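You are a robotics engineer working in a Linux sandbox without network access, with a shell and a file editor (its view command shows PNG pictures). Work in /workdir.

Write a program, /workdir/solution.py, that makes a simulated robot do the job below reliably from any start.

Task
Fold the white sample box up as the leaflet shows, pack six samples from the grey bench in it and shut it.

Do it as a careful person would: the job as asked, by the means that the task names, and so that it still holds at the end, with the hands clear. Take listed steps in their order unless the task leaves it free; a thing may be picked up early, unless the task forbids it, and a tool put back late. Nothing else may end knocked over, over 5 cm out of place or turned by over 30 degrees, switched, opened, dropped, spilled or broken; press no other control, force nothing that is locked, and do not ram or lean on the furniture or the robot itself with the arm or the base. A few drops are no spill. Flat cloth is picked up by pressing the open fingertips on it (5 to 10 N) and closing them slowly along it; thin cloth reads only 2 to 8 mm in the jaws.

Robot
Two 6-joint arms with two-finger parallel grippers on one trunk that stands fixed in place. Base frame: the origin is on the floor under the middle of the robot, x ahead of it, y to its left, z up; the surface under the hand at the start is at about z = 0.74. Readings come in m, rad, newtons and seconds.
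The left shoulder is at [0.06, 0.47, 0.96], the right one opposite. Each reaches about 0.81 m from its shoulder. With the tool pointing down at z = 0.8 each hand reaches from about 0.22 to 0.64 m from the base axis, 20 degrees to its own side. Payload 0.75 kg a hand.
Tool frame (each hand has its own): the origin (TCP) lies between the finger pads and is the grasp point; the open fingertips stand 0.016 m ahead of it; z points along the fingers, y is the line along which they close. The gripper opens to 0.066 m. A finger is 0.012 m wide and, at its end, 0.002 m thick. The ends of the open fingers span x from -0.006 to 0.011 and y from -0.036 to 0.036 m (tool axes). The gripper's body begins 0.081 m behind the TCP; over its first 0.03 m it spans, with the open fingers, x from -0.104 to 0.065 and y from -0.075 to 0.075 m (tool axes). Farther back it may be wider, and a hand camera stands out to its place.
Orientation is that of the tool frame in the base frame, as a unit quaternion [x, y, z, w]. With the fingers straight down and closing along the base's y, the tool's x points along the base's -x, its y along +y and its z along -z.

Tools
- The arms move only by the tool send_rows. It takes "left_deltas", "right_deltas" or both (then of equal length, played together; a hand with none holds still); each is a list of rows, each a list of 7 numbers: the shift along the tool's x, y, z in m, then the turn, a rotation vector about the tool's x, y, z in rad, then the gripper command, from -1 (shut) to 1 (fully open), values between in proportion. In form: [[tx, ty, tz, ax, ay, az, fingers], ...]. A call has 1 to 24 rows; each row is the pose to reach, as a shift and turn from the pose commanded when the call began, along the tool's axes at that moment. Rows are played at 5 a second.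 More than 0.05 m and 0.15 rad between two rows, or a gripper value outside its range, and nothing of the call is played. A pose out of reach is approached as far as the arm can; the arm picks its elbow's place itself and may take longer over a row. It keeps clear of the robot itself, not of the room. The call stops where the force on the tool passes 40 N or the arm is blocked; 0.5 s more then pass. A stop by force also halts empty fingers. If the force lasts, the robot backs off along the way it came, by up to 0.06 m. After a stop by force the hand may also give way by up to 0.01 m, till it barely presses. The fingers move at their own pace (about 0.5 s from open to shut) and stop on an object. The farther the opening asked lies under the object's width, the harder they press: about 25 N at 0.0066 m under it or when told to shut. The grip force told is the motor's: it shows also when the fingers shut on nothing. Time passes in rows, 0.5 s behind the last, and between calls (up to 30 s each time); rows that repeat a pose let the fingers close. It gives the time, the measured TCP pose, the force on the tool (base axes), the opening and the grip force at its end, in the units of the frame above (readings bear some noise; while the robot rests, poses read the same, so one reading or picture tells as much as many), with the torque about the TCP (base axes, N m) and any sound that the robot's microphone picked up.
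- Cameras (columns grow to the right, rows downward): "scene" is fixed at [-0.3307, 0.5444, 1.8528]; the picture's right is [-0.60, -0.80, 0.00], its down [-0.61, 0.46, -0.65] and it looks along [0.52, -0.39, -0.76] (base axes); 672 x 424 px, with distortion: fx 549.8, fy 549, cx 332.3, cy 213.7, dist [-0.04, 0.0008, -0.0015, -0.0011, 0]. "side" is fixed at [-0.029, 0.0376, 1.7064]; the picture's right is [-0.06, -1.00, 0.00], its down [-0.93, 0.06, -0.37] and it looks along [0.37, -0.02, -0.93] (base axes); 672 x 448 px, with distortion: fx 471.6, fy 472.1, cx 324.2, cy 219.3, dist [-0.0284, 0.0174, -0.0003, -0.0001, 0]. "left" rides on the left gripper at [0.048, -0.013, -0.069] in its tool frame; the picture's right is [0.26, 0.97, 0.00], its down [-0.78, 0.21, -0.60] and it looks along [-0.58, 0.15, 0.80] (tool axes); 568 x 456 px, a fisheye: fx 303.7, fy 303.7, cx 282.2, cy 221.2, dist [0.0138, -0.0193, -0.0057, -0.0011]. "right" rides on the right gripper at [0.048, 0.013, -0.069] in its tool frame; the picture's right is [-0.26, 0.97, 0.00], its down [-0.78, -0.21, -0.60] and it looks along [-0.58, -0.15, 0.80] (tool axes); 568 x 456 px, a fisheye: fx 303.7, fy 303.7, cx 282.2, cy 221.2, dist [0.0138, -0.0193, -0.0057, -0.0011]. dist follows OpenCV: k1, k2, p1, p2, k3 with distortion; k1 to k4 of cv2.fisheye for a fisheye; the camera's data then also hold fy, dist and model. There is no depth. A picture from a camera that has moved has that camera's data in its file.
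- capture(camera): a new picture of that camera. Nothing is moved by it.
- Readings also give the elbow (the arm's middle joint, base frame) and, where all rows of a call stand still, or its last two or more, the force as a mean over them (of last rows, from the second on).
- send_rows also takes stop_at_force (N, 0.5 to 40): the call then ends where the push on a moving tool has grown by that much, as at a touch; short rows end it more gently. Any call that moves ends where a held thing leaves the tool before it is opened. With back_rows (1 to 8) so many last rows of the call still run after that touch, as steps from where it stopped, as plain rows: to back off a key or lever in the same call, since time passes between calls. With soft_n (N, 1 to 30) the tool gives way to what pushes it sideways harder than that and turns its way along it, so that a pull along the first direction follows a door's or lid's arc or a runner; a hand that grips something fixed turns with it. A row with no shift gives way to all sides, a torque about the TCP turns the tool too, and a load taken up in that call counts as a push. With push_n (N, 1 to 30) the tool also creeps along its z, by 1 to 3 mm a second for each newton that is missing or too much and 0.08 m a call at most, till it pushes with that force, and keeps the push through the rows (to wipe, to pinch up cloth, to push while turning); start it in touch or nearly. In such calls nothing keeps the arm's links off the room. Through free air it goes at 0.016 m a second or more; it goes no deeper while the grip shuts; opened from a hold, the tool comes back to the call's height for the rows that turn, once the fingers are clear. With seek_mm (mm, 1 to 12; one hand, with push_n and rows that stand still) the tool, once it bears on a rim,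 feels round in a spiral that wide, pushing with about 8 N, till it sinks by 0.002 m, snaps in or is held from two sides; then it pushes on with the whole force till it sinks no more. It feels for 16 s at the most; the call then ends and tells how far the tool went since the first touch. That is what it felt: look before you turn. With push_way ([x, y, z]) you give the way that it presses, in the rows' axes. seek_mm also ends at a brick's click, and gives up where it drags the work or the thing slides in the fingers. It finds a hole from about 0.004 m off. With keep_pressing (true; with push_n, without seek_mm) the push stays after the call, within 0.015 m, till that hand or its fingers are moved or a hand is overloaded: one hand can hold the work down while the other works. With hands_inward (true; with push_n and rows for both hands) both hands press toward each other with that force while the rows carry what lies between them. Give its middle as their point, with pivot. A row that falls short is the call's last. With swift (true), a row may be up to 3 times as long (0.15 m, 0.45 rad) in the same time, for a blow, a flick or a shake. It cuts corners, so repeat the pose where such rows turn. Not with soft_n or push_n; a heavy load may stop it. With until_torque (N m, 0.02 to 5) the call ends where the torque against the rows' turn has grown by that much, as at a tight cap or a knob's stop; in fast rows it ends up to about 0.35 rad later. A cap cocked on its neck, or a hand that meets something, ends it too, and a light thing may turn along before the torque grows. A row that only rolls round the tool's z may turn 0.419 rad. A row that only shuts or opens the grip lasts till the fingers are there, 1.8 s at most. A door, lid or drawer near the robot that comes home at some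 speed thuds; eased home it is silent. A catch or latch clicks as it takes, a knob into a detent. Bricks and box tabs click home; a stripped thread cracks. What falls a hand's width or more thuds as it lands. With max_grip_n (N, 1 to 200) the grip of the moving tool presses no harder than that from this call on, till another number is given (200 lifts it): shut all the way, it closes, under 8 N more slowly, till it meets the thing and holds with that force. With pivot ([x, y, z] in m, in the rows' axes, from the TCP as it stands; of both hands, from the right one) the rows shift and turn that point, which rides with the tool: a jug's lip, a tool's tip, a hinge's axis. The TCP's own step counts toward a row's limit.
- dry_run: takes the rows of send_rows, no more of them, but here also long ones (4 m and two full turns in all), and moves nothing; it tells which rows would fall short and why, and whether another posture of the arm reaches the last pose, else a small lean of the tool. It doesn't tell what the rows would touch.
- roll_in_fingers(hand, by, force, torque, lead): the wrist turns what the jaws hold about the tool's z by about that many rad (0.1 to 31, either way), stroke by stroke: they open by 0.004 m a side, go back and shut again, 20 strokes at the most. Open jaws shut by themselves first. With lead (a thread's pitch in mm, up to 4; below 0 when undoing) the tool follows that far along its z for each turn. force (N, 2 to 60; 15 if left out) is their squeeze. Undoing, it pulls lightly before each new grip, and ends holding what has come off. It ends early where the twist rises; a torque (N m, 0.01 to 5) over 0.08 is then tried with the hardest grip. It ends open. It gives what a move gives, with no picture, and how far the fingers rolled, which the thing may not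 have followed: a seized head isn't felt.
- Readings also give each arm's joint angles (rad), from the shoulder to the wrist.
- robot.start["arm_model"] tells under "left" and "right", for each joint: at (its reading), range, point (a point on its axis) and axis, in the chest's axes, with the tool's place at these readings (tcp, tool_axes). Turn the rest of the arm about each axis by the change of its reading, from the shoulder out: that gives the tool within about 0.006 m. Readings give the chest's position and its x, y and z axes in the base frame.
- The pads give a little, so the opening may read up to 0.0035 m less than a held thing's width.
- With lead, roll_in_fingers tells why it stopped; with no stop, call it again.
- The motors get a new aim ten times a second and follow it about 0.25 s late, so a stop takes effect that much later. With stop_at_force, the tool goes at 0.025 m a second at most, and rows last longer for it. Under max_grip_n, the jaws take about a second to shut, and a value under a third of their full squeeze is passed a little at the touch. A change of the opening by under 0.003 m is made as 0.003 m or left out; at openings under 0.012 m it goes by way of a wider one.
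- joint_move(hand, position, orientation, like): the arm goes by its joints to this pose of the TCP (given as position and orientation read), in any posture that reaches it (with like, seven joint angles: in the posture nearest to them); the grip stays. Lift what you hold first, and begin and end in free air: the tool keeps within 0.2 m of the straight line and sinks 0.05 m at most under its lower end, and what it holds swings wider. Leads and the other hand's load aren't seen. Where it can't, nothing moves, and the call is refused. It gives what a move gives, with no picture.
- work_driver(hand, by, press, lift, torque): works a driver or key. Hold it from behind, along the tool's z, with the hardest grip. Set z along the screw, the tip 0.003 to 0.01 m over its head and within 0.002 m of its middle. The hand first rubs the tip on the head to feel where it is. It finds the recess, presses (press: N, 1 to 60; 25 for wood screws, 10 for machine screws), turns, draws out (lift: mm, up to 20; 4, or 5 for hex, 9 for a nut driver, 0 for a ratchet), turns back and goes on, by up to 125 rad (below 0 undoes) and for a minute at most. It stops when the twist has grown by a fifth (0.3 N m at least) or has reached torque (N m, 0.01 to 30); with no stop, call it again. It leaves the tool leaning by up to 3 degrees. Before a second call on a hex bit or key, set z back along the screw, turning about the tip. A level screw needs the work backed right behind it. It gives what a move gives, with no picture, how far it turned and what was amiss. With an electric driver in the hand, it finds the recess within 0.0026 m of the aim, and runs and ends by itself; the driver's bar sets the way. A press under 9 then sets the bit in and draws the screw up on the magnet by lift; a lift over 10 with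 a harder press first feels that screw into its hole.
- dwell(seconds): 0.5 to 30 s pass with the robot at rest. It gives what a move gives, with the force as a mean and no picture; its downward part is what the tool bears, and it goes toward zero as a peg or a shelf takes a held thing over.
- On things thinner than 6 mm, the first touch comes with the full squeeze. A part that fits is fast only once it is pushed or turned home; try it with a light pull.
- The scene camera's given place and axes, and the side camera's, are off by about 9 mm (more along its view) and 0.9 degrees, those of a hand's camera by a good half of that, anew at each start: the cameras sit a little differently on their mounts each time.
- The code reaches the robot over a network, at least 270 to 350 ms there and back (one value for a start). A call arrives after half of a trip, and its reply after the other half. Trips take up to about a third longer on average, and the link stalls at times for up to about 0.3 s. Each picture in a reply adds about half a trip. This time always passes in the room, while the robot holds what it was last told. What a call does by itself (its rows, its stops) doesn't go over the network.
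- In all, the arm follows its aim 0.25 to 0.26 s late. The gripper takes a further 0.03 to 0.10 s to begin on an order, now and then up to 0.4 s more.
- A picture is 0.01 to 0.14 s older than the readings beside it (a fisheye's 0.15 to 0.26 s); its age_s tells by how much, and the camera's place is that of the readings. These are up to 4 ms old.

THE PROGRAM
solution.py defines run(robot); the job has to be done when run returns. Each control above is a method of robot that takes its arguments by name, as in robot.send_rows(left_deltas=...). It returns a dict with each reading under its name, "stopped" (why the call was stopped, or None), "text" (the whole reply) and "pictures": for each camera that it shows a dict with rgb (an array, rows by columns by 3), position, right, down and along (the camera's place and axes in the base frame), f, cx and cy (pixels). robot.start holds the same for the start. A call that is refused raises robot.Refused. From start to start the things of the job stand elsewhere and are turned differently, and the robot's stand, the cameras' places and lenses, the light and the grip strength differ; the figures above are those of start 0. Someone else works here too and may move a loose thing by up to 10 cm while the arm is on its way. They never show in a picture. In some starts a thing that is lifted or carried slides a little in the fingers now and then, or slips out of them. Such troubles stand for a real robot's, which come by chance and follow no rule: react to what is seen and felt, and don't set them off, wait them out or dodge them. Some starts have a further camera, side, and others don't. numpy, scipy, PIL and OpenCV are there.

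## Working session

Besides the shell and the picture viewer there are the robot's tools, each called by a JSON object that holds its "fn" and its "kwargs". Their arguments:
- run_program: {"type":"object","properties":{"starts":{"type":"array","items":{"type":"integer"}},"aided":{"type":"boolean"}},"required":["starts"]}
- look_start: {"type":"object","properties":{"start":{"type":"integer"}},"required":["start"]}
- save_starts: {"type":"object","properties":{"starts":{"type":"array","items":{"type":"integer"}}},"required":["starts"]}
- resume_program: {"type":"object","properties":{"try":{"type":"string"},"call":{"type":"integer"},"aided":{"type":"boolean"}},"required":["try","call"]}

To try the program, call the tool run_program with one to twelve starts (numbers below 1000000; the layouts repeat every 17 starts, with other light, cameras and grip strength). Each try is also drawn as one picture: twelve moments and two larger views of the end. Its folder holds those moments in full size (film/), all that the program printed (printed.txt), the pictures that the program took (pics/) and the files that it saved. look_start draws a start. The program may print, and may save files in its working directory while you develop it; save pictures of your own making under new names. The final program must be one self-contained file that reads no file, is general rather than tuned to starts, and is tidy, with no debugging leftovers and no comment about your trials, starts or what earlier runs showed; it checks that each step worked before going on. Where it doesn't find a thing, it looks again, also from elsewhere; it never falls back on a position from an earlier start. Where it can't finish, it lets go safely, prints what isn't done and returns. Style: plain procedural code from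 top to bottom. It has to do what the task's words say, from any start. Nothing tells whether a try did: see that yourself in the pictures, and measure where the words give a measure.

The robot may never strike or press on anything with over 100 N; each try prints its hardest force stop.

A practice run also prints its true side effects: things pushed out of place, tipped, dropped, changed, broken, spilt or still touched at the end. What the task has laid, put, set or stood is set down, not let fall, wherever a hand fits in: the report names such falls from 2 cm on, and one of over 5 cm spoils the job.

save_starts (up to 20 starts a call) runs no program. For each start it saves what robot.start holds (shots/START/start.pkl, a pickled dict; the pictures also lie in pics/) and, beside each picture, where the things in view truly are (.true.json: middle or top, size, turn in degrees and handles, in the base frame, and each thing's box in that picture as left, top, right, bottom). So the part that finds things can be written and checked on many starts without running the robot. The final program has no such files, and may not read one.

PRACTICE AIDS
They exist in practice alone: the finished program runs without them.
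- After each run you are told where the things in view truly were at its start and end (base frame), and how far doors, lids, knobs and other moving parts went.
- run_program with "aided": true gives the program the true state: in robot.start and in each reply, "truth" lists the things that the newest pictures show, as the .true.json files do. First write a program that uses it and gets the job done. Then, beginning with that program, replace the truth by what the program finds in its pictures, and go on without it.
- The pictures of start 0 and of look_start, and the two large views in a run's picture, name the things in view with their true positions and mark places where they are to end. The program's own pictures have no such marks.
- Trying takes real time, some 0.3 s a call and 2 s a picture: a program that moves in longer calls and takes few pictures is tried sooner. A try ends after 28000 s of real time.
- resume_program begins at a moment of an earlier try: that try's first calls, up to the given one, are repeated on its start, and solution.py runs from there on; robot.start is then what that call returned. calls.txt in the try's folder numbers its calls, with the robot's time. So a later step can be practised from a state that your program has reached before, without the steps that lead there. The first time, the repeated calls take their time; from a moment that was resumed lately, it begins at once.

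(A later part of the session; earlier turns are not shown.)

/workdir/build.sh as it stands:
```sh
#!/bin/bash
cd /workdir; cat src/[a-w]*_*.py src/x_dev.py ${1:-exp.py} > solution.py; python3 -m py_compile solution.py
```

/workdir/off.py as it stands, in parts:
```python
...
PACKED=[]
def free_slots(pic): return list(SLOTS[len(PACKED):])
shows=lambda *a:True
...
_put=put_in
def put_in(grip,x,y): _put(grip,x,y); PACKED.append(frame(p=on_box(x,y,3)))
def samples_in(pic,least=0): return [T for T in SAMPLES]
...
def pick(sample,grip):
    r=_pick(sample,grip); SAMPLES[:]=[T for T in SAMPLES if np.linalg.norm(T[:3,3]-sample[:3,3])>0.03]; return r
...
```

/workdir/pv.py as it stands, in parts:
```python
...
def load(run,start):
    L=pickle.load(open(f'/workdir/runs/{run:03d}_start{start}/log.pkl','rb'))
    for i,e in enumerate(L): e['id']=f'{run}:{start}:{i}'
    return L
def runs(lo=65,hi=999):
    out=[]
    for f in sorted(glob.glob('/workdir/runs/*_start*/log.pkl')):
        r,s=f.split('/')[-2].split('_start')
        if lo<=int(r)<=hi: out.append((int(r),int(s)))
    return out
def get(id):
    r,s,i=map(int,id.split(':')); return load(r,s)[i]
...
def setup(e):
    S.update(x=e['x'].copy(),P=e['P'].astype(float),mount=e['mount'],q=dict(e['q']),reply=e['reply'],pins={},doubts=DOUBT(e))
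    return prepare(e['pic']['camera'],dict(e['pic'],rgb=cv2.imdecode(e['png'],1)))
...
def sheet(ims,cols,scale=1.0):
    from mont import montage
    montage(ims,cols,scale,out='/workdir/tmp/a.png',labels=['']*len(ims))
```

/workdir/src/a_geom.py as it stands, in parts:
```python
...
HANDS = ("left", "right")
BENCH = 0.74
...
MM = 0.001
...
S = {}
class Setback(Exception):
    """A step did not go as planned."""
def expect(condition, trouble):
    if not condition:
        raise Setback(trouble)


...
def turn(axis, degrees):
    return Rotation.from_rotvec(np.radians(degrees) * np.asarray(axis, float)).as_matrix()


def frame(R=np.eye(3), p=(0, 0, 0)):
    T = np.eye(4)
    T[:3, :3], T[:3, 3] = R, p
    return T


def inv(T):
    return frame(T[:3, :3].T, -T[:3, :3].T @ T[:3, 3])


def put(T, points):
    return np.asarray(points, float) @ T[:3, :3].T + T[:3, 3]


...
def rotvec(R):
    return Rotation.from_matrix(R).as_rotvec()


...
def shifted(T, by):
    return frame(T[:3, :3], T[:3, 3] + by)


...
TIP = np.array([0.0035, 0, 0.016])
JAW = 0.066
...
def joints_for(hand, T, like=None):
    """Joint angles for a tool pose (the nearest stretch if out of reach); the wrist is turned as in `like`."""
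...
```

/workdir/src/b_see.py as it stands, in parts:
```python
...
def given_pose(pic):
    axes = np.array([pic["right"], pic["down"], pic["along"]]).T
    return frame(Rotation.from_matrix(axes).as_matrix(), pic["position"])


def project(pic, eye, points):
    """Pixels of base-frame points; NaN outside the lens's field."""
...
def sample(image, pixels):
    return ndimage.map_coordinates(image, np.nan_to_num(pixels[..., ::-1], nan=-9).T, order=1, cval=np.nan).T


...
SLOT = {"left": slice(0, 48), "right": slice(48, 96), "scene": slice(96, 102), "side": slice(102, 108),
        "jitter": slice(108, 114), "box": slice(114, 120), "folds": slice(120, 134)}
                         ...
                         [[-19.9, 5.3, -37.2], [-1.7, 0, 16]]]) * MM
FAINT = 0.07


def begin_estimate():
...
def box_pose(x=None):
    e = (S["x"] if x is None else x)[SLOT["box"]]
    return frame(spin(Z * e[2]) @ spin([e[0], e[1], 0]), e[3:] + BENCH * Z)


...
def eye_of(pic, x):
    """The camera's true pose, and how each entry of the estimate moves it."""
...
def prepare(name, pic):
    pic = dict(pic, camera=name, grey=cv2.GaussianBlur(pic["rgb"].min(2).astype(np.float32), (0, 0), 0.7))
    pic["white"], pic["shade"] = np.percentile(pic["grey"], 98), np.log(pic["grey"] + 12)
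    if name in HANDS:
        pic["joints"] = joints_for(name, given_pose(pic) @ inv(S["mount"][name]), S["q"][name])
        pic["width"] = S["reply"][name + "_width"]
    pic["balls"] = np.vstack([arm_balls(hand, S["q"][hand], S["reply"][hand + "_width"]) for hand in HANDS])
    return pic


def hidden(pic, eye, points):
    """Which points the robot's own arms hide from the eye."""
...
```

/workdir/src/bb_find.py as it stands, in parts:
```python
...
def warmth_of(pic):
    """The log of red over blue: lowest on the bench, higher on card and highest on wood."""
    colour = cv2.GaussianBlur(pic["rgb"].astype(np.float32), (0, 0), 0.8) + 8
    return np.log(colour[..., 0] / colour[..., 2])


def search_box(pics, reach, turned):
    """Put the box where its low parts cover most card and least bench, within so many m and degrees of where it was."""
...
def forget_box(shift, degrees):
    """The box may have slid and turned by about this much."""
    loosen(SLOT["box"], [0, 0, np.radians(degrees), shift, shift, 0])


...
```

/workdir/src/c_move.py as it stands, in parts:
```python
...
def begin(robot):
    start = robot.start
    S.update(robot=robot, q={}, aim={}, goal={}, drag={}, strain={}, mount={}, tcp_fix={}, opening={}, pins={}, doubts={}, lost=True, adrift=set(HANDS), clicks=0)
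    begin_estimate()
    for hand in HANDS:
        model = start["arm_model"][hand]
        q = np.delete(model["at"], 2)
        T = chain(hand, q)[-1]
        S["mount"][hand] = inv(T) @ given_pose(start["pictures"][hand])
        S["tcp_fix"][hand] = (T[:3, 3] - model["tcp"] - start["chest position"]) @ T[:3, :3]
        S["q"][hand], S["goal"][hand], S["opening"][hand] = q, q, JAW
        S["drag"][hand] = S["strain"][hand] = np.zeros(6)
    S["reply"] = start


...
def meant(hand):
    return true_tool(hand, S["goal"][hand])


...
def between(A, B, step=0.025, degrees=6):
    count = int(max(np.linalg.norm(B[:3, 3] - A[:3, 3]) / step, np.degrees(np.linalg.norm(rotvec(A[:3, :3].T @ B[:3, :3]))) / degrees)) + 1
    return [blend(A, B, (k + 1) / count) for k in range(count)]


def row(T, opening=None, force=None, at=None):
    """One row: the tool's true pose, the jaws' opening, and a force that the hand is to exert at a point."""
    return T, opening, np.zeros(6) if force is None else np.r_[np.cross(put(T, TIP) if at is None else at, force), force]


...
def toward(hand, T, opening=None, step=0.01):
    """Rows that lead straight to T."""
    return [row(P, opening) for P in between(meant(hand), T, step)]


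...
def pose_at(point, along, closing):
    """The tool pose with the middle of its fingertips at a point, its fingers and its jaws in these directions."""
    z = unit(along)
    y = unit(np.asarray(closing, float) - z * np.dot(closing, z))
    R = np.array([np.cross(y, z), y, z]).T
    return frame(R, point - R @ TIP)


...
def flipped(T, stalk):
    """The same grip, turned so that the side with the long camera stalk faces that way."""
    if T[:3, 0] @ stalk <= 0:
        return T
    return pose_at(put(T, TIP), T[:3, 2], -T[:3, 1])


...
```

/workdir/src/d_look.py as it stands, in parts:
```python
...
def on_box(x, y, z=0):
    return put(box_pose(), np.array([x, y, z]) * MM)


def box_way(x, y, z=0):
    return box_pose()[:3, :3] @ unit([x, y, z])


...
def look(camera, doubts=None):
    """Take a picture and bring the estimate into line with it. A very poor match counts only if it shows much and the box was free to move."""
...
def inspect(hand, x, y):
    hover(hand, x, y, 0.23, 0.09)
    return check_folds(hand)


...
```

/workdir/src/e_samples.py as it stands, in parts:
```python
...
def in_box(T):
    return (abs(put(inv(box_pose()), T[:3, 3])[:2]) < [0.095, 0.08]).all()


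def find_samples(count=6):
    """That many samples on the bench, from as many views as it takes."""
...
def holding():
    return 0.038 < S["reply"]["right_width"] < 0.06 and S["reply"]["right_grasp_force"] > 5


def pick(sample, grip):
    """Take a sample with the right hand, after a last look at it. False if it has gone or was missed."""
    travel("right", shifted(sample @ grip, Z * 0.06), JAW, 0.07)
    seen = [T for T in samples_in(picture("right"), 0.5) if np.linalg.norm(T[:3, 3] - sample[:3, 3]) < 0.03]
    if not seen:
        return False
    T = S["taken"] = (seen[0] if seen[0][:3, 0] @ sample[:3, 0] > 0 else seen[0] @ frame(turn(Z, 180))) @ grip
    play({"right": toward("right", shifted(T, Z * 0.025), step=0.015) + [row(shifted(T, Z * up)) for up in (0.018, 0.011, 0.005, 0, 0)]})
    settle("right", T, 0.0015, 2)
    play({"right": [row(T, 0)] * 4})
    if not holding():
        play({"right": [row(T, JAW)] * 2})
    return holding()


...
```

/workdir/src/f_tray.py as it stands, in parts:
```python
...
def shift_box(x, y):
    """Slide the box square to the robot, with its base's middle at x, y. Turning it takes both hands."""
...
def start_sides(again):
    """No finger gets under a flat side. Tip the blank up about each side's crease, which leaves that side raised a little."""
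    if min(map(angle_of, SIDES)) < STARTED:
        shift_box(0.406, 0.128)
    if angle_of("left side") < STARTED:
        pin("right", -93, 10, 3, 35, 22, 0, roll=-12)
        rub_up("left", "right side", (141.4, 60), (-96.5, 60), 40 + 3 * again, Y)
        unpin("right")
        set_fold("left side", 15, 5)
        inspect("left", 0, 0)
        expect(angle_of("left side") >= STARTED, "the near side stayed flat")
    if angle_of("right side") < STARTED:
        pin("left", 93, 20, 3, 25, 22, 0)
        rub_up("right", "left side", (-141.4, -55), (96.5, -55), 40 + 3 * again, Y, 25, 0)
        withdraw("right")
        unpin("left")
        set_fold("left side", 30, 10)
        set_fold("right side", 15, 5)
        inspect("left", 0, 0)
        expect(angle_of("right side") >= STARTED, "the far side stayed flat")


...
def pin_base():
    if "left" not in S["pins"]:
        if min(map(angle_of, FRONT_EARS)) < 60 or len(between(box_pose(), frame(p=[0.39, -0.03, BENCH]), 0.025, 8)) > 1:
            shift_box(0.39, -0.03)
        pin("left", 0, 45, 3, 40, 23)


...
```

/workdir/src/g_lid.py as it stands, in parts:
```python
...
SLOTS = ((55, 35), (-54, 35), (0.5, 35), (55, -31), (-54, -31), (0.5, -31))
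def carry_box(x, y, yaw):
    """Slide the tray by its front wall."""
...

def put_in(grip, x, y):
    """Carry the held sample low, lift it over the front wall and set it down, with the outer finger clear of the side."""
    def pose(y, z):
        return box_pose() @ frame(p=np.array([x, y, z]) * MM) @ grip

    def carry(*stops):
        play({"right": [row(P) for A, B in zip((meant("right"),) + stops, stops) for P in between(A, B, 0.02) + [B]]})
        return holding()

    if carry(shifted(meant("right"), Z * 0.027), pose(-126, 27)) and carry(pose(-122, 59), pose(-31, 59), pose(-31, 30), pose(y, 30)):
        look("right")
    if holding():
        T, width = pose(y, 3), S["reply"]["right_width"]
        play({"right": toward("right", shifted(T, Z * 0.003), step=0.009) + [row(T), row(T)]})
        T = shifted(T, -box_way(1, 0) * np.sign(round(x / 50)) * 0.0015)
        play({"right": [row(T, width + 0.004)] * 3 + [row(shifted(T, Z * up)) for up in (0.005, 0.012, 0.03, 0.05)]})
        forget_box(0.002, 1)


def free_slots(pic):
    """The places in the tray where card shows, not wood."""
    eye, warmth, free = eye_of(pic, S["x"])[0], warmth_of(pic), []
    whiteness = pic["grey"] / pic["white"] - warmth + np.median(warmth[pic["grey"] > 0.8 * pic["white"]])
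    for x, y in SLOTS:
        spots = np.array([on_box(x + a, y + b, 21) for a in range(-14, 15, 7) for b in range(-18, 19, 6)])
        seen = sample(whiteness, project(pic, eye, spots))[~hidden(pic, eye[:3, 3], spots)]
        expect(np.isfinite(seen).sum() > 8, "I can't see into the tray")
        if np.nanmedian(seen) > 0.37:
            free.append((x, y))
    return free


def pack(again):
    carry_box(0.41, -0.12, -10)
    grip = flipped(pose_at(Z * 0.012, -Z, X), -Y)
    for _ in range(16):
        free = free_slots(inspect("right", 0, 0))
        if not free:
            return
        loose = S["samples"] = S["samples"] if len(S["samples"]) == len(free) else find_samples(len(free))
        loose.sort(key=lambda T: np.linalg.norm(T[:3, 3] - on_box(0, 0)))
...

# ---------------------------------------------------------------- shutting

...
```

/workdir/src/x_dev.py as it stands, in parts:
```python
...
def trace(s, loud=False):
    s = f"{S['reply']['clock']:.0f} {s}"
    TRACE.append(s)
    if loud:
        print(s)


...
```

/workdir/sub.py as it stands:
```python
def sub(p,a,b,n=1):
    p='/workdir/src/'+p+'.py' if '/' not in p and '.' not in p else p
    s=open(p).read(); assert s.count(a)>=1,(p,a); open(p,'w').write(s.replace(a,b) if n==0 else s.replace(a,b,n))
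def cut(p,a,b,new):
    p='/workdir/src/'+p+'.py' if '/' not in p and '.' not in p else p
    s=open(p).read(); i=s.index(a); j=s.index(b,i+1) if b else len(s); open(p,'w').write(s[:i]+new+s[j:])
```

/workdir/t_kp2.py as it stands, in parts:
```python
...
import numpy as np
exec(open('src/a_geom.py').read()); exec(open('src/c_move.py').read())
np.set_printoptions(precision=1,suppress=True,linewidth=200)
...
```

```bash
cd /workdir && python3 - <<'E'
from sub import *
sub('src/f_tray.py',"shift_box(0.406, 0.128)","shift_box(0.409, 0.128)")
sub('src/f_tray.py',"frame(p=[0.39, -0.03, BENCH]), 0.025, 8)) > 1:\n            shift_box(0.39, -0.03)","frame(p=[0.395, -0.03, BENCH]), 0.025, 8)) > 1:\n            shift_box(0.395, -0.03)")
import cv2,numpy as np
ims=[]
for n in range(17,57):
    im=cv2.imread(f'shots/{n}/pics/000_scene.png'); im=cv2.resize(im,(240,150),interpolation=cv2.INTER_AREA); cv2.putText(im,str(n),(2,12),0,0.45,(0,255,255),1); ims.append(im)
cv2.imwrite('tmp/a.png',np.vstack([np.hstack(ims[i:i+5]) for i in range(0,40,5)]))
E
cat tmp/m4.py; cat tmp/s3.py
```

```text
exec(open('/workdir/pv.py').read())
from multiprocessing import Pool
import os,json
cv2.setNumThreads(1)
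class R: pass
def one(n):
    r=R(); r.start=pickle.load(open(f'/workdir/shots/{n}/start.pkl','rb')); begin(r); s=''
    for h in HANDS:
        pic=prepare(h,r.start['pictures'][h]); ok=match_fingers(pic); g=fit(pic,finger_edges,(3,),S['x'],1)['good'].sum(); e=S['x'][SLOT[h]][45:]*1000
        if g<55 or abs(e).max()>15: s+=f' {h} {ok} {g} {e}'
        if abs(r.start[h+'_position'][1])>0.35: s+=f" {h} at {r.start[h+'_position']}"
    if 'side' not in r.start['pictures']: s+=' noside'
    T={}
    for f in glob.glob(f'/workdir/shots/{n}/pics/*.true.json'):
        t=json.load(open(f)); T.update({x['name']:x for x in (t if isinstance(t,list) else t['things'])})
    b=T['white sample box']; set_box(frame(p=[0.42,0.1,BENCH]),0,0)
    search_box([prepare(k,p) for k,p in r.start['pictures'].items() if k!='side'],0.6,60)
    x=S['x'][SLOT['box']]; d=np.linalg.norm(x[3:5]-b['centre'][:2])*1000; dy=np.degrees(x[2])-b['yaw']
    if d>40 or abs(dy)>8: s+=f' SEARCH {d:.0f} {dy:.0f}'
    return n,s,(*np.round(b['centre'][:2],2),b['yaw'])
O=Pool(2).map(one,sorted(map(int,os.listdir('/workdir/shots')))[17:])
for n,s,b in O:
    if s: print(n,s)
print([(n%17,tuple(map(float,b))) for n,s,b in O if n%17 in (0,2)])
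exec(open('/workdir/pv.py').read())
from multiprocessing import Pool
cv2.setNumThreads(1)
if len(sys.argv)>1: exec(open(sys.argv[1]).read())
def one(rs):
    out=[]
    for e in load(*rs):
        if not e['who'].startswith(('find_samples','pick')) or (rs[0]==70 and rs[1] in(3,4,10) and int(e['id'].split(':')[2])>20): continue
        if e['who'].startswith('pick') and e['call']%3: continue
        pic=setup(e); eye=eye_of(pic,S['x'])[0]
        SC.clear(); f=samples_in(pic); used=set()
        for t in e['samples']:
            T=frame(turn(Z,t['yaw']),t['centre'])
            P=put(T,[(a,b,0.009) for a in(-.022,0,.022) for b in(-.027,0,.027)])
            px=project(pic,eye,P); vis=not hidden(pic,eye[:3,3],P).any() and np.isfinite(sample(pic['grey'],px)).all() and np.linalg.norm(T[:3,3]-eye[:3,3])<0.42
            d=[np.linalg.norm(F[:2,3]-T[:2,3]) for F in f]
            k=int(np.argmin(d)) if d and min(d)<0.016 else None
            used.add(k)
            inb=in_box(T)
            if k is not None:
                dy=(np.degrees(rotvec(f[k][:3,:3])[2])-t['yaw']+90)%180-90
                out.append(('hit',e['id'],SC[k],vis,inb,dy,e['who'],np.linalg.norm(eye[:3,3]-T[:3,3])))
            elif vis: out.append(('miss',e['id'],0,vis,inb,np.round(T[:2,3]*1000),e['who'],np.linalg.norm(eye[:3,3]-T[:3,3])))
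        for k,F in enumerate(f):
            if k not in used: out.append(('fp',e['id'],SC[k],0,in_box(F),np.round(F[:2,3]*1000),e['who'],0))
    return out
src=open('/workdir/src/bb_find.py').read()
SC=[]
exec(src[src.index('def samples_in'):].replace('found.append(T)','found.append(T); SC.append(best.max())').replace('> 0.66','> 0.45')) if not hasattr(samples_in,'sc') else None
R=sum(Pool(2).map(one,runs()),[])
pickle.dump(R,open('/workdir/tmp/s3.pkl','wb'))
h=[r for r in R if r[0]!='fp' and r[3] and not r[4]]
print('visible',len(h),'score pct',np.percentile([r[2] for r in h],[1,2,5,10,25,50])*100)
print('low',[(r[1],round(float(r[2]),2),r[6][:4],round(r[7],2)) for r in sorted(h,key=lambda r:r[2])[:24]])
print('fp',[(r[1],round(float(r[2]),2),r[4],tuple(map(int,r[5]))) for r in sorted([r for r in R if r[0]=='fp'],key=lambda r:-r[2])[:14]])
print('yaw bad',[(r[1],round(float(r[2]),2),int(r[5])) for r in R if r[0]=='hit' and abs(r[5])>9 and r[2]>0.65][:14])
```

View /workdir/tmp/a.png

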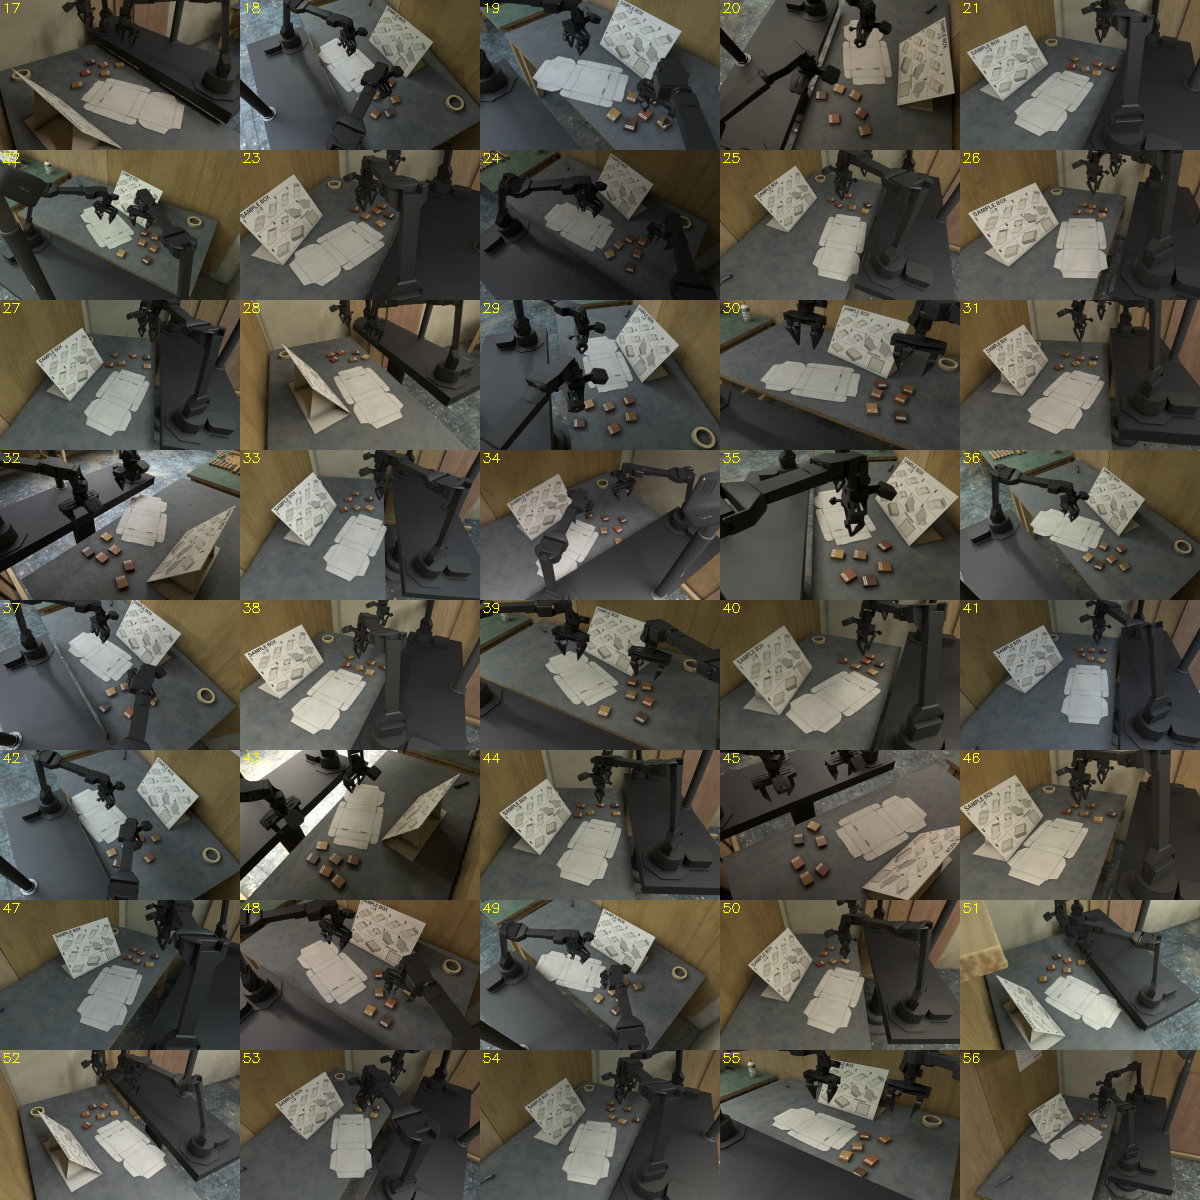

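```bash
cd /workdir && python3 - <<'E'
from sub import *
sub('src/b_see.py',"""    pic["white"], pic["shade"] = np.percentile(pic["grey"], 98), np.log(pic["grey"] + 12)
    if name in HANDS:
        pic["joints"] = joints_for(name, given_pose(pic) @ inv(S["mount"][name]), S["q"][name])
""","""    bench = sample(pic["grey"], project(pic, given_pose(pic), WORK_AREA))
    pic["white"], pic["shade"] = np.nanpercentile(np.r_[bench, 40], 98), np.log(pic["grey"] + 12)
    if name in HANDS:
        pic["joints"] = joints_for(name, given_pose(pic) @ inv(S["mount"][name]), S["q"][name])
""")
sub('src/b_see.py',"FAINT = 0.07\n","FAINT = 0.07\nWORK_AREA = np.mgrid[0.3:0.64:0.005, -0.42:0.5:0.005, BENCH:1].reshape(3, -1).T\n")
sub('tmp/m4.py',"[17:])","[0:])")
E
cat > tmp/f1.py <<'E'
# free_slots margins + find_box re-search on all logged pictures
exec(open('/workdir/pv.py').read())
from multiprocessing import Pool
cv2.setNumThreads(1)
def vals(pic):
    eye, warmth = eye_of(pic, S["x"])[0], warmth_of(pic)
    whiteness = pic["grey"] / pic["white"] - warmth + np.median(warmth[pic["grey"] > 0.8 * pic["white"]])
    out=[]
    for x, y in SLOTS:
        spots = np.array([on_box(x + a, y + b, 21) for a in range(-14, 15, 7) for b in range(-18, 19, 6)])
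        seen = sample(whiteness, project(pic, eye, spots))[~hidden(pic, eye[:3, 3], spots)]
        out.append(np.nanmedian(seen))
    return out
def one(rs):
    F,O=[],[]; s=''
    for e in load(*rs):
        if e['who'].startswith('pack') and 'after' in e:
            pic=setup(e); S['x']=e['after']; v=vals(pic)
            for (x,y),a in zip(SLOTS,v):
                occ=any(np.linalg.norm(np.array(t['centre'])[:2]-on_box(x,y)[:2])<0.025 for t in e['samples'])
                (O if occ else F).append(a)
        if e['who'].startswith('find_box:8') and e.get('base'):
            pic=setup(e); search_box([pic],0.12,24); x=S['x'][SLOT['box']]; b=e['base']
            d=np.linalg.norm(x[3:5]-b['centre'][:2])*1000; dy=np.degrees(x[2])-b['yaw']
            if d>25 or abs(dy)>6: s+=f" {e['id']} SEARCH {d:.0f} {dy:.0f}"
    return rs,(f'free min {min(F):.2f}' if F else '')+(f' occ max {max(O):.2f}' if O else '')+s
for r,s in Pool(2).map(one,runs(71)): print(r,s)
E
python3 tmp/f1.py; python3 tmp/m4.py | cut -c1-200 | head -20
```

```text
(71, 10)  71:10:4 SEARCH 38 -1
(71, 11) free min 0.82 occ max 0.20 71:11:63 SEARCH 155 18
(71, 12) free min 0.76 occ max 0.24
(71, 15) 
(71, 3) free min 0.75 occ max 0.14
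(71, 4) free min 0.73 occ max 0.03 71:4:4 SEARCH 31 -1
(72, 10) free min 0.72 occ max 0.18 72:10:4 SEARCH 38 -1
(72, 15) 
(72, 2) free min 0.58 occ max 0.08
(72, 5) free min 0.80 occ max 0.03
(72, 7) free min 0.77 occ max 0.21
(72, 8) free min 0.72 occ max 0.22 72:8:4 SEARCH 25 2
(75, 13) free min 0.69 occ max 0.06 75:13:4 SEARCH 26 2
(75, 14) 
(75, 15) free min 0.75 occ max 0.05
(75, 36) free min 0.77 occ max 0.23
(75, 43) free min 0.77
(75, 9) free min 0.70 occ max 0.13
8  right True 54 [ 6.1 -4.   5.2]
15  right True 58 [ -1.5   0.7 -17.4]
31  right True 59 [ 1.3  2.3 15.4]
36  right False 13 [0. 0. 0.] right at [0.3443, -0.6921, 0.9674]
38  SEARCH 6 -9
43  left False 19 [0. 0. 0.]
56  left True 54 [ 0.5 -0.7  9. ] right True 60 [  0.6   0.3 -21.6]
[(0, (0.42, 0.18, 29.0)), (2, (0.46, 0.24, 31.0)), (0, (0.42, 0.18, 29.0)), (2, (0.46, 0.24, 31.0)), (0, (0.42, 0.18, 29.0)), (2, (0.46, 0.24, 31.0)), (0, (0.42, 0.18, 29.0)), (2, (0.46, 0.24, 31.0))]
```

```bash
cd /workdir && sed -i 's/np.nanmedian(seen) > 0.37/np.nanmedian(seen) > 0.4/' src/g_lid.py && for f in $(grep -l "left the tool" runs/0[67]*/trace.txt); do echo $f; grep -B2 -A2 "left the tool" $f | cut -c1-170; done
```

```text
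runs/065_start14/trace.txt
72 #48 pick:7  |r 256,-338,8 lag -0,-1,0 w66.0 g0 F-1,-1,3
73 #49 pick:9  |r 256,-338,8 lag -1,-1,-0 w45.1 g21 F-8,-9,3 held -5,-0,-1 t0
76 ## stopped in row 8 (right hand): the held thing left the tool; the commanded pose is now the measured one
112 #69 pick:7  |r 308,-389,7 lag -0,-1,-1 w66.0 g0 F-2,-2,3
113 #70 pick:9  |r 309,-389,7 lag 0,-0,-1 w45.1 g20 F-1,-1,4 held -4,1,-2 t0
runs/066_start14/trace.txt
122 #70 pick:7  |r 11,-302,5 lag -1,-3,-3 w66.0 g0 F-1,-6,3
126 #73 pick:9  |r 12,-299,9 lag -0,-0,1 w45.2 g21 F-1,-2,0 held -5,-1,-1 t0
129 ## stopped in row 5 (right hand): the held thing left the tool; the commanded pose is now the measured one
154 #87 pick:7  |r 19,-306,8 lag -2,0,-0 w65.9 g0 F1,0,2
158 #90 pick:9  |r 23,-304,9 lag 2,3,1 w45.1 g20 F2,7,0 held -3,-2,-0 t0
--
714 #342 roll_front:18  fw=36 wt=10 iw=9 rfe=76 |r -0,-149,57 lag -0,1,1 w0.0 g16 F-1,-5,-5
723 #344 roll_front:19  rs=90 ls=90 fw=88 wt=98 lfe=90 iw=31 rfe=90 |r 0,-66,27 lag 0,1,2 w33.2 g0 F-0,-0,8
725 ## stopped in row 5 (right hand): the held thing left the tool; the commanded pose is now the measured one
725 #346 latch:11  fw=90 iw=54 |r 4,-68,14 lag 4,2,6 w28.7 g4 F3,3,1
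725 fold_front SETBACK row 1 steps farther than a row can; nothing moved
runs/066_start2/trace.txt
617 == fold_front 2
625 ## heard: thud
625 ## stopped in row 8 (right hand): the held thing left the tool; the commanded pose is now the measured one
626 #285 travel<slide box 334,-380,4 t4 lfe=87 wt=56 iw=31 lf=2 |l -1,191,28 lag -1,1,-3 w66.0 g0 F-3,9,5
631 #288 travel<slide box 334,-380,4 t3 fw=50 rfe=87 |r 1,-44,28 lag 1,1,-1 w65.8 g0 F1,2,4
runs/066_start8/trace.txt
589 #281 roll_front:18  fw=44 wt=56 |r -2,-110,69 lag -2,6,-1 w0.0 g26 F-7,-6,1
597 #283 roll_front:19  fw=91 wt=99 iw=27 lfe=90 rfe=90 |r 1,-66,28 lag 1,2,3 w33.4 g0 F2,2,8
598 ## stopped in row 1 (right hand): the held thing left the tool; the commanded pose is now the measured one
598 #285 latch:11  iw=35 |r 1,-67,25 lag 1,3,17 w32.6 g1 F2,2,2
598 fold_front SETBACK row 1 steps farther than a row can; nothing moved
--
639 #310 look right roll_front:14 err -0,-0,-0.1 fw41/52 wt44/56 FIX 0.1s
644 #311 roll_front:18  fw=60 wt=65 |r -2,-85,66 lag -2,7,-1 w13.0 g0 F1,1,3
650 ## stopped in row 21 (right hand): the held thing left the tool; the commanded pose is now the measured one
650 #313 roll_front:19  fw=90 wt=97 iw=33 lfe=90 rfe=90 |r -0,-67,26 lag -0,0,0 w32.8 g1 F2,1,2
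650 fold_front SETBACK row 1 steps farther than a row can; nothing moved
runs/067_start2/trace.txt
748 #323 pick:7  |r 128,-160,12 lag 1,-1,-0 w65.5 g0 F2,-0,3
750 #324 pick:9  |r 128,-160,12 lag 0,-1,-0 w45.0 g23 F-3,-2,5 held -1,1,3 t0
753 ## stopped in row 6 (right hand): the held thing left the tool; the commanded pose is now the measured one
755 #326 travel<put_in  bw=35 |r 51,34,64 lag -4,-1,-3 w0.0 g18 F-9,-11,2
755 #328 look right put_in:6 err -1,1,0.3  0.1s
runs/067_start5/trace.txt
926 #415 pick:7  |r 227,-226,12 lag -0,0,-0 w65.9 g0 F1,1,3
928 #416 pick:9  |r 227,-226,11 lag -0,0,-1 w45.0 g27 F6,2,5 held -0,2,2 t0
931 ## stopped in row 7 (right hand): the held thing left the tool; the commanded pose is now the measured one
933 #420 look right put_in:6 err -1,1,-0.4  0.1s
945 #428 look right pack:4 err -1,1,-0.3  0.1s
runs/070_start1/trace.txt
511 #233 roll_front:18 box 419,-25,-1 fw=34 wt=10 lfe=80 ls=86 iw=8 |r -1,-152,53 lag -1,-2,-3 w0.0 g26 F-2,-7,-3
520 #235 roll_front:19 box 419,-24,-1 fw=88 wt=98 lfe=90 ls=90 iw=27 rfe=90 rs=90 |r 1,-65,28 lag 1,3,3 w35.6 g5 F1,2,8
522 ## stopped in row 6 (right hand): the held thing left the tool; the commanded pose is now the measured one
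524 #237 latch:3 box 420,-24,-1 iw=57 |r -1,-69,10 lag -1,1,-2 w27.6 g2 F3,4,5
526 #238 latch:4  fw=90 wt=69 iw=111 |r -0,-76,11 lag -0,2,-2 w9.6 g34 F12,18,-5
runs/070_start6/trace.txt
158 #85 pick:7  |r -6,-234,9 lag -2,-1,1 w66.0 g0 F1,1,3
162 #88 pick:9  |r -3,-231,9 lag 0,1,1 w44.9 g24 F0,3,1 held 1,-2,-0 t0
165 ## stopped in row 8 (right hand): the held thing left the tool; the commanded pose is now the measured one
204 #111 pick:7  |r 94,-267,8 lag -0,-1,0 w65.6 g0 F1,0,3
206 #112 pick:9  |r 94,-267,8 lag -0,-1,-0 w45.2 g24 F1,2,6 held 1,-3,-1 t0
runs/071_start10/trace.txt
72 #50 pick:7  |r 84,-360,8 lag 1,-0,0 w65.9 g0 F2,2,3
74 #51 pick:9  |r 84,-360,8 lag 1,-0,-0 w44.9 g33 F2,3,6 held 1,-5,-1 t0
76 ## stopped in row 6 (right hand): the held thing left the tool; the commanded pose is now the measured one
109 #68 pick:7  |r 114,-369,9 lag 1,-1,1 w65.7 g0 F0,1,4
110 #69 pick:9  |r 114,-369,8 lag 1,-0,0 w44.9 g33 F1,2,5 held 3,-5,-1 t0
runs/071_start4/trace.txt
567 #253 roll_front:18  ls=86 lfe=80 fw=34 wt=10 iw=9 |r 0,-151,54 lag 0,-2,-2 w0.0 g24 F-2,-6,-3
577 #255 roll_front:19  ls=90 lfe=90 fw=88 wt=98 iw=30 rs=90 rfe=90 |r 0,-65,27 lag 0,3,1 w34.7 g2 F-3,-3,6
579 ## stopped in row 3 (right hand): the held thing left the tool; the commanded pose is now the measured one
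581 #257 latch:3 box 400,-27,-2 iw=58 |r -1,-70,11 lag -1,-1,-2 w27.8 g1 F2,3,5
583 #258 latch:4 box 400,-28,-2 fw=90 wt=68 iw=112 |r -2,-78,12 lag -2,0,-2 w9.2 g34 F10,19,0
--
861 #372 pick:9  |r 54,-263,12 lag -1,-1,-0 w44.9 g33 F-2,-0,3 held -2,-3,3 t1
864 #373 travel<put_in  |r -2,-124,40 lag -3,-0,1 w44.9 g32 F-4,-5,2 held -2,-1,3 t1
866 ## stopped in row 6 (right hand): the held thing left the tool; the commanded pose is now the measured one
870 #375 put_in:8  |r -0,34,41 lag -1,-1,-1 w0.0 g26 F-6,-10,1
870 #377 look right put_in:9 75/86 err -1,-1,0.1  0.1s
runs/072_start10/trace.txt
89 #57 pick:7  |r -27,-381,9 lag -0,1,1 w65.9 g0 F-1,3,4
90 #58 pick:9  |r -26,-381,8 lag 0,0,0 w44.9 g33 F0,0,5 held 4,-2,-1 t0
94 ## stopped in row 13 (right hand): the held thing left the tool; the commanded pose is now the measured one
142 #84 pick:7  |r 156,-457,9 lag 1,0,1 w65.5 g0 F0,1,3
144 #85 pick:9  |r 156,-457,8 lag 0,-0,0 w44.9 g33 F1,2,5 held 1,-7,-1 t0
--
625 #292 roll_front:18  fw=33 wt=10 iw=9 lfe=80 ls=86 |r 1,-153,53 lag 1,-4,-0 w0.0 g23 F-2,-8,-2
633 #294 roll_front:19 box 415,-38,-2 fw=88 wt=98 iw=30 lfe=90 ls=90 rfe=90 rs=91 |r 2,-66,28 lag 2,2,3 w34.7 g1 F0,0,7
636 ## stopped in row 6 (right hand): the held thing left the tool; the commanded pose is now the measured one
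637 #296 latch:3  iw=58 |r 0,-70,9 lag 0,-0,-3 w27.7 g1 F2,2,5
640 #297 latch:4 box 415,-39,-2 fw=90 wt=69 iw=111 |r 0,-77,11 lag 0,1,-3 w9.2 g33 F12,18,-1
runs/072_start2/trace.txt
158 #82 pick:7  |r -179,-157,4 lag -4,-0,-4 w65.8 g0 F-16,-6,3
162 #85 pick:9  |r -176,-158,8 lag -1,-1,-0 w45.0 g23 F-3,-1,-1 held -9,1,-2 t1
165 ## stopped in row 6 (right hand): the held thing left the tool; the commanded pose is now the measured one
209 #108 pick:7  |r -164,-192,8 lag -2,2,0 w65.8 g0 F0,1,3
214 #111 pick:9  |r -162,-195,8 lag 0,-0,0 w45.0 g23 F-3,-0,3 held -9,3,-1 t0
runs/072_start5/trace.txt
88 #57 pick:7  |r 161,-322,8 lag -2,1,-0 w65.9 g0 F1,2,3
93 #60 pick:9  |r 164,-323,7 lag 2,0,-1 w45.0 g27 F1,2,-0 held 0,-1,-2 t0
96 ## stopped in row 9 (right hand): the held thing left the tool; the commanded pose is now the measured one
133 #80 pick:7  |r 222,-373,7 lag -0,1,-1 w65.9 g0 F2,2,3
135 #81 pick:9  |r 221,-373,7 lag -1,1,-1 w45.0 g27 F0,1,4 held -3,-0,-2 t1
--
1060 #466 backstop:5 box 405,-123,-8 |l -18,90,36 lag 2,4,-0 w51.8 g0 F-8,7,4
1064 #467 tuck_in:11 box 404,-121,-6 bw=89 lf=116 |r 46,-45,90 lag 1,5,4 w33.1 g2 F9,1,-0
1067 ## stopped in row 7 (right hand): the held thing left the tool; the commanded pose is now the measured one
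1069 ## stopped in row 2 (right hand): the held thing left the tool; the commanded pose is now the measured one
1070 ## stopped in row 1 (right hand): the held thing left the tool; the commanded pose is now the measured one
1071 ## stopped in row 2 (right hand): the held thing left the tool; the commanded pose is now the measured one
1073 ## stopped in row 2 (right hand): the held thing left the tool; the commanded pose is now the measured one
1074 #473 tuck_in:12 box 403,-116,-5 |r 42,-46,62 lag -3,10,3 w31.0 g2 F2,-1,5
1078 #474 tuck_in:13 box 409,-133,-10 bw=90 l=92 lf=88 |r 43,-72,45 lag -2,-2,-5 w49.7 g0 F-0,-1,12
runs/072_start7/trace.txt
1043 #475 backstop:5  |l -20,88,34 lag 0,2,-2 w51.7 g0 F-8,7,4
1047 #476 tuck_in:11 box 399,-114,-6 lf=115 |r 45,-45,90 lag -0,5,4 w30.6 g2 F9,1,-2
1050 ## stopped in row 7 (right hand): the held thing left the tool; the commanded pose is now the measured one
1052 ## stopped in row 2 (right hand): the held thing left the tool; the commanded pose is now the measured one
1053 #479 tuck_in:12 box 398,-112,-6 |r 43,-48,63 lag -2,9,5 w31.1 g3 F2,-1,3
1057 #480 tuck_in:13 box 404,-126,-8 l=92 lf=88 |r 43,-73,45 lag -2,-3,-5 w49.9 g0 F-1,-3,14
runs/072_start8/trace.txt
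231 #122 pick:7  |r 88,-274,3 lag -6,0,-5 w66.0 g0 F-15,-11,4
235 #125 pick:9  |r 92,-276,8 lag -1,-2,-0 w55.0 g33 F8,6,0 held -4,-3,0 t0
237 ## stopped in row 6 (right hand): the held thing left the tool; the commanded pose is now the measured one
277 #148 pick:7  |r 98,-345,7 lag -1,-0,-1 w65.8 g0 F-4,-3,4
280 #150 pick:9  |r 99,-345,8 lag 0,-1,-0 w44.9 g33 F2,2,-0 held -1,-5,-1 t0
runs/075_start15/trace.txt
172 #88 pick:7  |r -170,-187,8 lag 1,-0,0 w65.8 g0 F2,2,3
174 #89 pick:9  |r -171,-187,8 lag 1,-0,-0 w44.8 g33 F2,2,5 held 0,1,-1 t0
176 ## stopped in row 5 (right hand): the held thing left the tool; the commanded pose is now the measured one
220 #112 pick:7  |r -173,-195,7 lag -1,1,-1 w66.1 g0 F-1,1,2
224 #115 pick:9  |r -169,-195,8 lag 2,1,0 w44.8 g33 F1,1,-0 held -1,0,-1 t0
```

```bash
cd /workdir && cat > tmp/f2.py <<'E'
exec(open('/workdir/pv.py').read())
from multiprocessing import Pool
cv2.setNumThreads(1)
def one(rs):
    out=[]
    for e in load(*rs):
        if e['who'].startswith('pack') and 'after' in e:
            pic=setup(e); S['x']=e['after']; f=[T for T in samples_in(pic,0.5) if in_box(T)]; B=inv(box_pose())
            b=e['base']; Bt=inv(frame(turn(Z,b['yaw']),b['centre']))
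            tr=[(put(Bt,t['centre'])[:2]*1000,t['yaw']-b['yaw']) for t in e['samples']]; tr=[t for t in tr if (abs(t[0])<[95,80]).all()]
            ff=[(put(B,T[:3,3])[:2]*1000,np.degrees(rotvec((B@T)[:3,:3])[2])) for T in f]; used=set()
            for p,yaw in tr:
                d=[np.linalg.norm(p-q) for q,_ in ff]
                if d and min(d)<15:
                    k=int(np.argmin(d)); used.add(k); out.append(('hit',len(tr),*(ff[k][0]-p),(ff[k][1]-yaw+90)%180-90))
                else: out.append(('miss',len(tr),e['id'],np.round(p)))
            out+=[('fp',len(tr),e['id'],np.round(q)) for k,(q,_) in enumerate(ff) if k not in used]
            if len(tr)==6: out+=[('final',*p,(yaw+90)%180-90) for p,yaw in tr]
    return out
R=sum(Pool(2).map(one,runs(71)),[])
H=np.array([r[1:] for r in R if r[0]=='hit']); print(len(H),'hits; mean',H.mean(0),'sd',H.std(0),'max',abs(H).max(0))
print([r[1:] for r in R if r[0]=='miss'][:20],len([r for r in R if r[0]=='miss'])); print('fp',[r[1:] for r in R if r[0]=='fp'][:10])
F=np.array([r[1:] for r in R if r[0]=='final'])
for s in SLOTS:
    g=F[np.linalg.norm(F[:,:2]-s,axis=1)<25]; print(s,(g[:,:2]-s).min(0),(g[:,:2]-s).max(0),abs(g[:,2]).max())
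E
python3 tmp/f2.py 2>&1 | sed 's/array//g' | cut -c1-900
```

```text
315 hits; mean [ 3.8  0.9  1.7 -0.5] sd [1.7 0.8 0.7 1. ] max [6.  2.7 3.8 3.5]
[(2, '71:11:80', ([-53.,  34.])), (3, '71:11:83', ([-55.,  35.])), (4, '71:11:86', ([-56.,  35.])), (5, '71:11:89', ([-55.,  35.])), (6, '71:11:92', ([-55.,  35.])), (2, '71:12:67', ([-53.,  34.])), (2, '71:3:66', ([-51.,  29.])), (3, '71:3:69', ([-57.,  28.])), (4, '71:3:72', ([-56.,  27.])), (5, '71:3:75', ([-57.,  28.])), (6, '71:3:78', ([-57.,  28.])), (4, '71:4:458', ([-56.,  37.])), (2, '72:2:69', ([-51.,  34.])), (3, '72:2:72', ([-56.,  34.])), (4, '72:2:75', ([-56.,  34.])), (5, '72:2:78', ([-56.,  34.])), (6, '72:2:81', ([-56.,  34.])), (2, '72:8:79', ([-53.,  33.])), (3, '72:8:82', ([-53.,  33.])), (4, '72:8:85', ([-54.,  35.]))] 38
fp [(5, '72:8:88', ([-0., 16.]))]
(55, 35) [-2.  -4.1] [3.3 2.1] 2.0
(-54, 35) [-4.5 -6.6] [0.9 2.9] 2.0
(0.5, 35) [-3.4 -4.9] [1.1 1.5] 2.0
(55, -31) [-2.8 -1.4] [0.8 2.3] 2.0
(-54, -31) [-6.4 -2.9] [0.5 1. ] 1.0
(0.5, -31) [-4.1 -4. ] [0.9 0.6] 2.0
```

```bash
cd /workdir && python3 - <<'E'
from sub import *
cut('src/g_lid.py','def put_in(grip, x, y):','# ---------------------------------------------------------------- shutting','''def put_in(grip, x, y):
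    """Carry the held sample low, lift it over the front wall and set it down, with the outer finger clear of the side. False if it was lost."""
    def pose(y, z):
        return box_pose() @ frame(p=np.array([x, y, z]) * MM) @ grip

    def carry(*stops):
        play({"right": [row(P) for A, B in zip((meant("right"),) + stops, stops) for P in between(A, B, 0.02) + [B]]})
        return holding()

    lifted = shifted(meant("right"), Z * 0.027)
    legs = [(lifted, pose(y, 30))] if in_box(lifted) else [(lifted, pose(-126, 27)), (pose(-122, 59), pose(-31, 59), pose(-31, 30), pose(y, 30))]
    if not all(carry(*leg) for leg in legs):
        return False
    look("right")
    T, width = pose(y, 3), S["reply"]["right_width"]
    play({"right": toward("right", shifted(T, Z * 0.003), step=0.009) + [row(T), row(T)]})
    held, T = holding(), shifted(T, -box_way(1, 0) * np.sign(round(x / 50)) * 0.0015)
    play({"right": [row(T, width + 0.004)] * 3 + [row(shifted(T, Z * up)) for up in (0.005, 0.012, 0.03, 0.05)]})
    forget_box(0.002, 1)
    return held


def bare_slots(pic):
    """The places in the tray where card shows, not wood."""
    eye, warmth, bare = eye_of(pic, S["x"])[0], warmth_of(pic), set()
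    whiteness = pic["grey"] / pic["white"] - warmth + np.median(warmth[pic["grey"] > 0.8 * pic["white"]])
    for x, y in SLOTS:
        spots = np.array([on_box(x + a, y + b, 21) for a in range(-14, 15, 7) for b in range(-18, 19, 6)])
        seen = sample(whiteness, project(pic, eye, spots))[~hidden(pic, eye[:3, 3], spots)]
        expect(np.isfinite(seen).sum() > 8, "I can't see into the tray")
        if np.nanmedian(seen) > 0.4:
            bare.add((x, y))
    return bare


def find_astray():
    """A sample that has fallen into the tray, as a list of one or none."""
    for x in (0, -50):
        for T in samples_in(inspect("right", x, 0), 0.55):
            if in_box(T) and all(np.linalg.norm(T[:3, 3] - on_box(*slot)) > 0.025 for slot in S["packed"]):
                return [T]
    return []


def pack(again):
    carry_box(0.41, -0.12, -10)
    grip = flipped(pose_at(Z * 0.012, -Z, X), -Y)
    for _ in range(10):
        S["packed"] -= bare_slots(inspect("right", 0, 0))
        free = [slot for slot in SLOTS if slot not in S["packed"]]
        if not free:
            return
        if len(S["samples"]) != len(free):
            astray = find_astray()
            S["samples"] = astray + find_samples(len(free) - len(astray))
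        S["samples"].sort(key=lambda T: np.linalg.norm(T[:3, 3] - on_box(0, 0)))
        sample = S["samples"].pop(0)
        if pick(sample if sample[0, 0] > 0 else sample @ frame(turn(Z, 180)), grip) and put_in(grip, *free[0]):
            S["packed"].add(free[0])
    raise Setback("the samples could not be packed")


''')
sub('src/e_samples.py','''    play({"right": toward("right", shifted(T, Z * 0.025), step=0.015) + [row(shifted(T, Z * up)) for up in (0.018, 0.011, 0.005, 0, 0)]})
''','''    wide = 0.056 if in_box(T) else JAW
    play({"right": toward("right", shifted(T, Z * 0.025), wide, 0.015) + [row(shifted(T, Z * up)) for up in (0.018, 0.011, 0.005, 0, 0)]})
''')
sub('src/e_samples.py','play({"right": [row(T, JAW)] * 2})','play({"right": [row(T, wide)] * 2})')
sub('src/c_move.py','adrift=set(HANDS), clicks=0)','adrift=set(HANDS), packed=set(), clicks=0)')
sub('off.py',"def free_slots(pic): return list(SLOTS[len(PACKED):])","def bare_slots(pic): return set(SLOTS[len(PACKED):])")
sub('off.py',"def put_in(grip,x,y): _put(grip,x,y); PACKED.append(frame(p=on_box(x,y,3)))","def put_in(grip,x,y): _put(grip,x,y); PACKED.append(frame(p=on_box(x,y,3))); return True")
E
grep -n "def cut" -A8 sub.py; python3 off.py 7 | tail -8; cat res.py
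cat > exp_drop.py <<'E'

# practice only: open the fingers over the tray once or twice, to try the recovery
_play2, NTH = play, [0]
def play(paths, **options):
    f = sys._getframe(1)
    if f.f_code.co_name == "carry" and len(f.f_locals["stops"]) == 4:
        NTH[0] += 1
        cut = {1: 0.95, 3: 0.55, 5: 0.7, 8: 0.45}.get(NTH[0])
        if cut:
            rows = paths["right"]
            k = int(len(rows) * cut)
            paths = {"right": rows[:k] + [row(rows[k][0], 0.052)] * 3 + [row(shifted(rows[k][0], Z * 0.03), 0)] * 2}
            trace(f"DROP {put(inv(box_pose()) @ rows[k][0], TIP) * 1000}", True)
    _play2(paths, **options)
E
```

```text
4:def cut(p,a,b,new):
5-    p='/workdir/src/'+p+'.py' if '/' not in p and '.' not in p else p
6-    s=open(p).read(); i=s.index(a); j=s.index(b,i+1) if b else len(s); open(p,'w').write(s[:i]+new+s[j:])
   let_go:5<start_front:17 box 8l
7 fold_front 427s
7 fold_back_ears 468s
7 raise_lid 504s
7 bend_lid_flaps 574s
7 pack 693s
   lean_lid:5<shut:6 box 10l
7 shut 789s
# python3 res.py STEP UNTIL|- RUN:START ...: build solution.py that resumes those tries at that step
import sys,glob,pickle,base64,zlib,subprocess
subprocess.run(['./build.sh'])
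out={}
for a in sys.argv[3:]:
    r,s=a.split(':'); d=glob.glob(f'runs/{int(r):03d}_start{s}')[0]
    c=pickle.load(open(d+'/ckpt.pkl','rb'))[sys.argv[1]]
    out[pickle.loads(c[1])['reply']['clock']]=c; print('try',d[5:],'call',c[0])
open('solution.py','a').write(f'\n\nFROM = "{sys.argv[1]}"\nUNTIL = "{sys.argv[2]}"\nRESUME = "{base64.b64encode(zlib.compress(pickle.dumps(out))).decode()}"\n')
```

```bash
cd /workdir && cp exp_drop.py exp.py && cat >> exp.py <<'E'
_pack = pack
def pack(again):
    S.setdefault("packed", set())
    _pack(again)
E
python3 res.py pack - 75:43 75:13
```

```text
try 075_start43 call 320
try 075_start13 call 328
```

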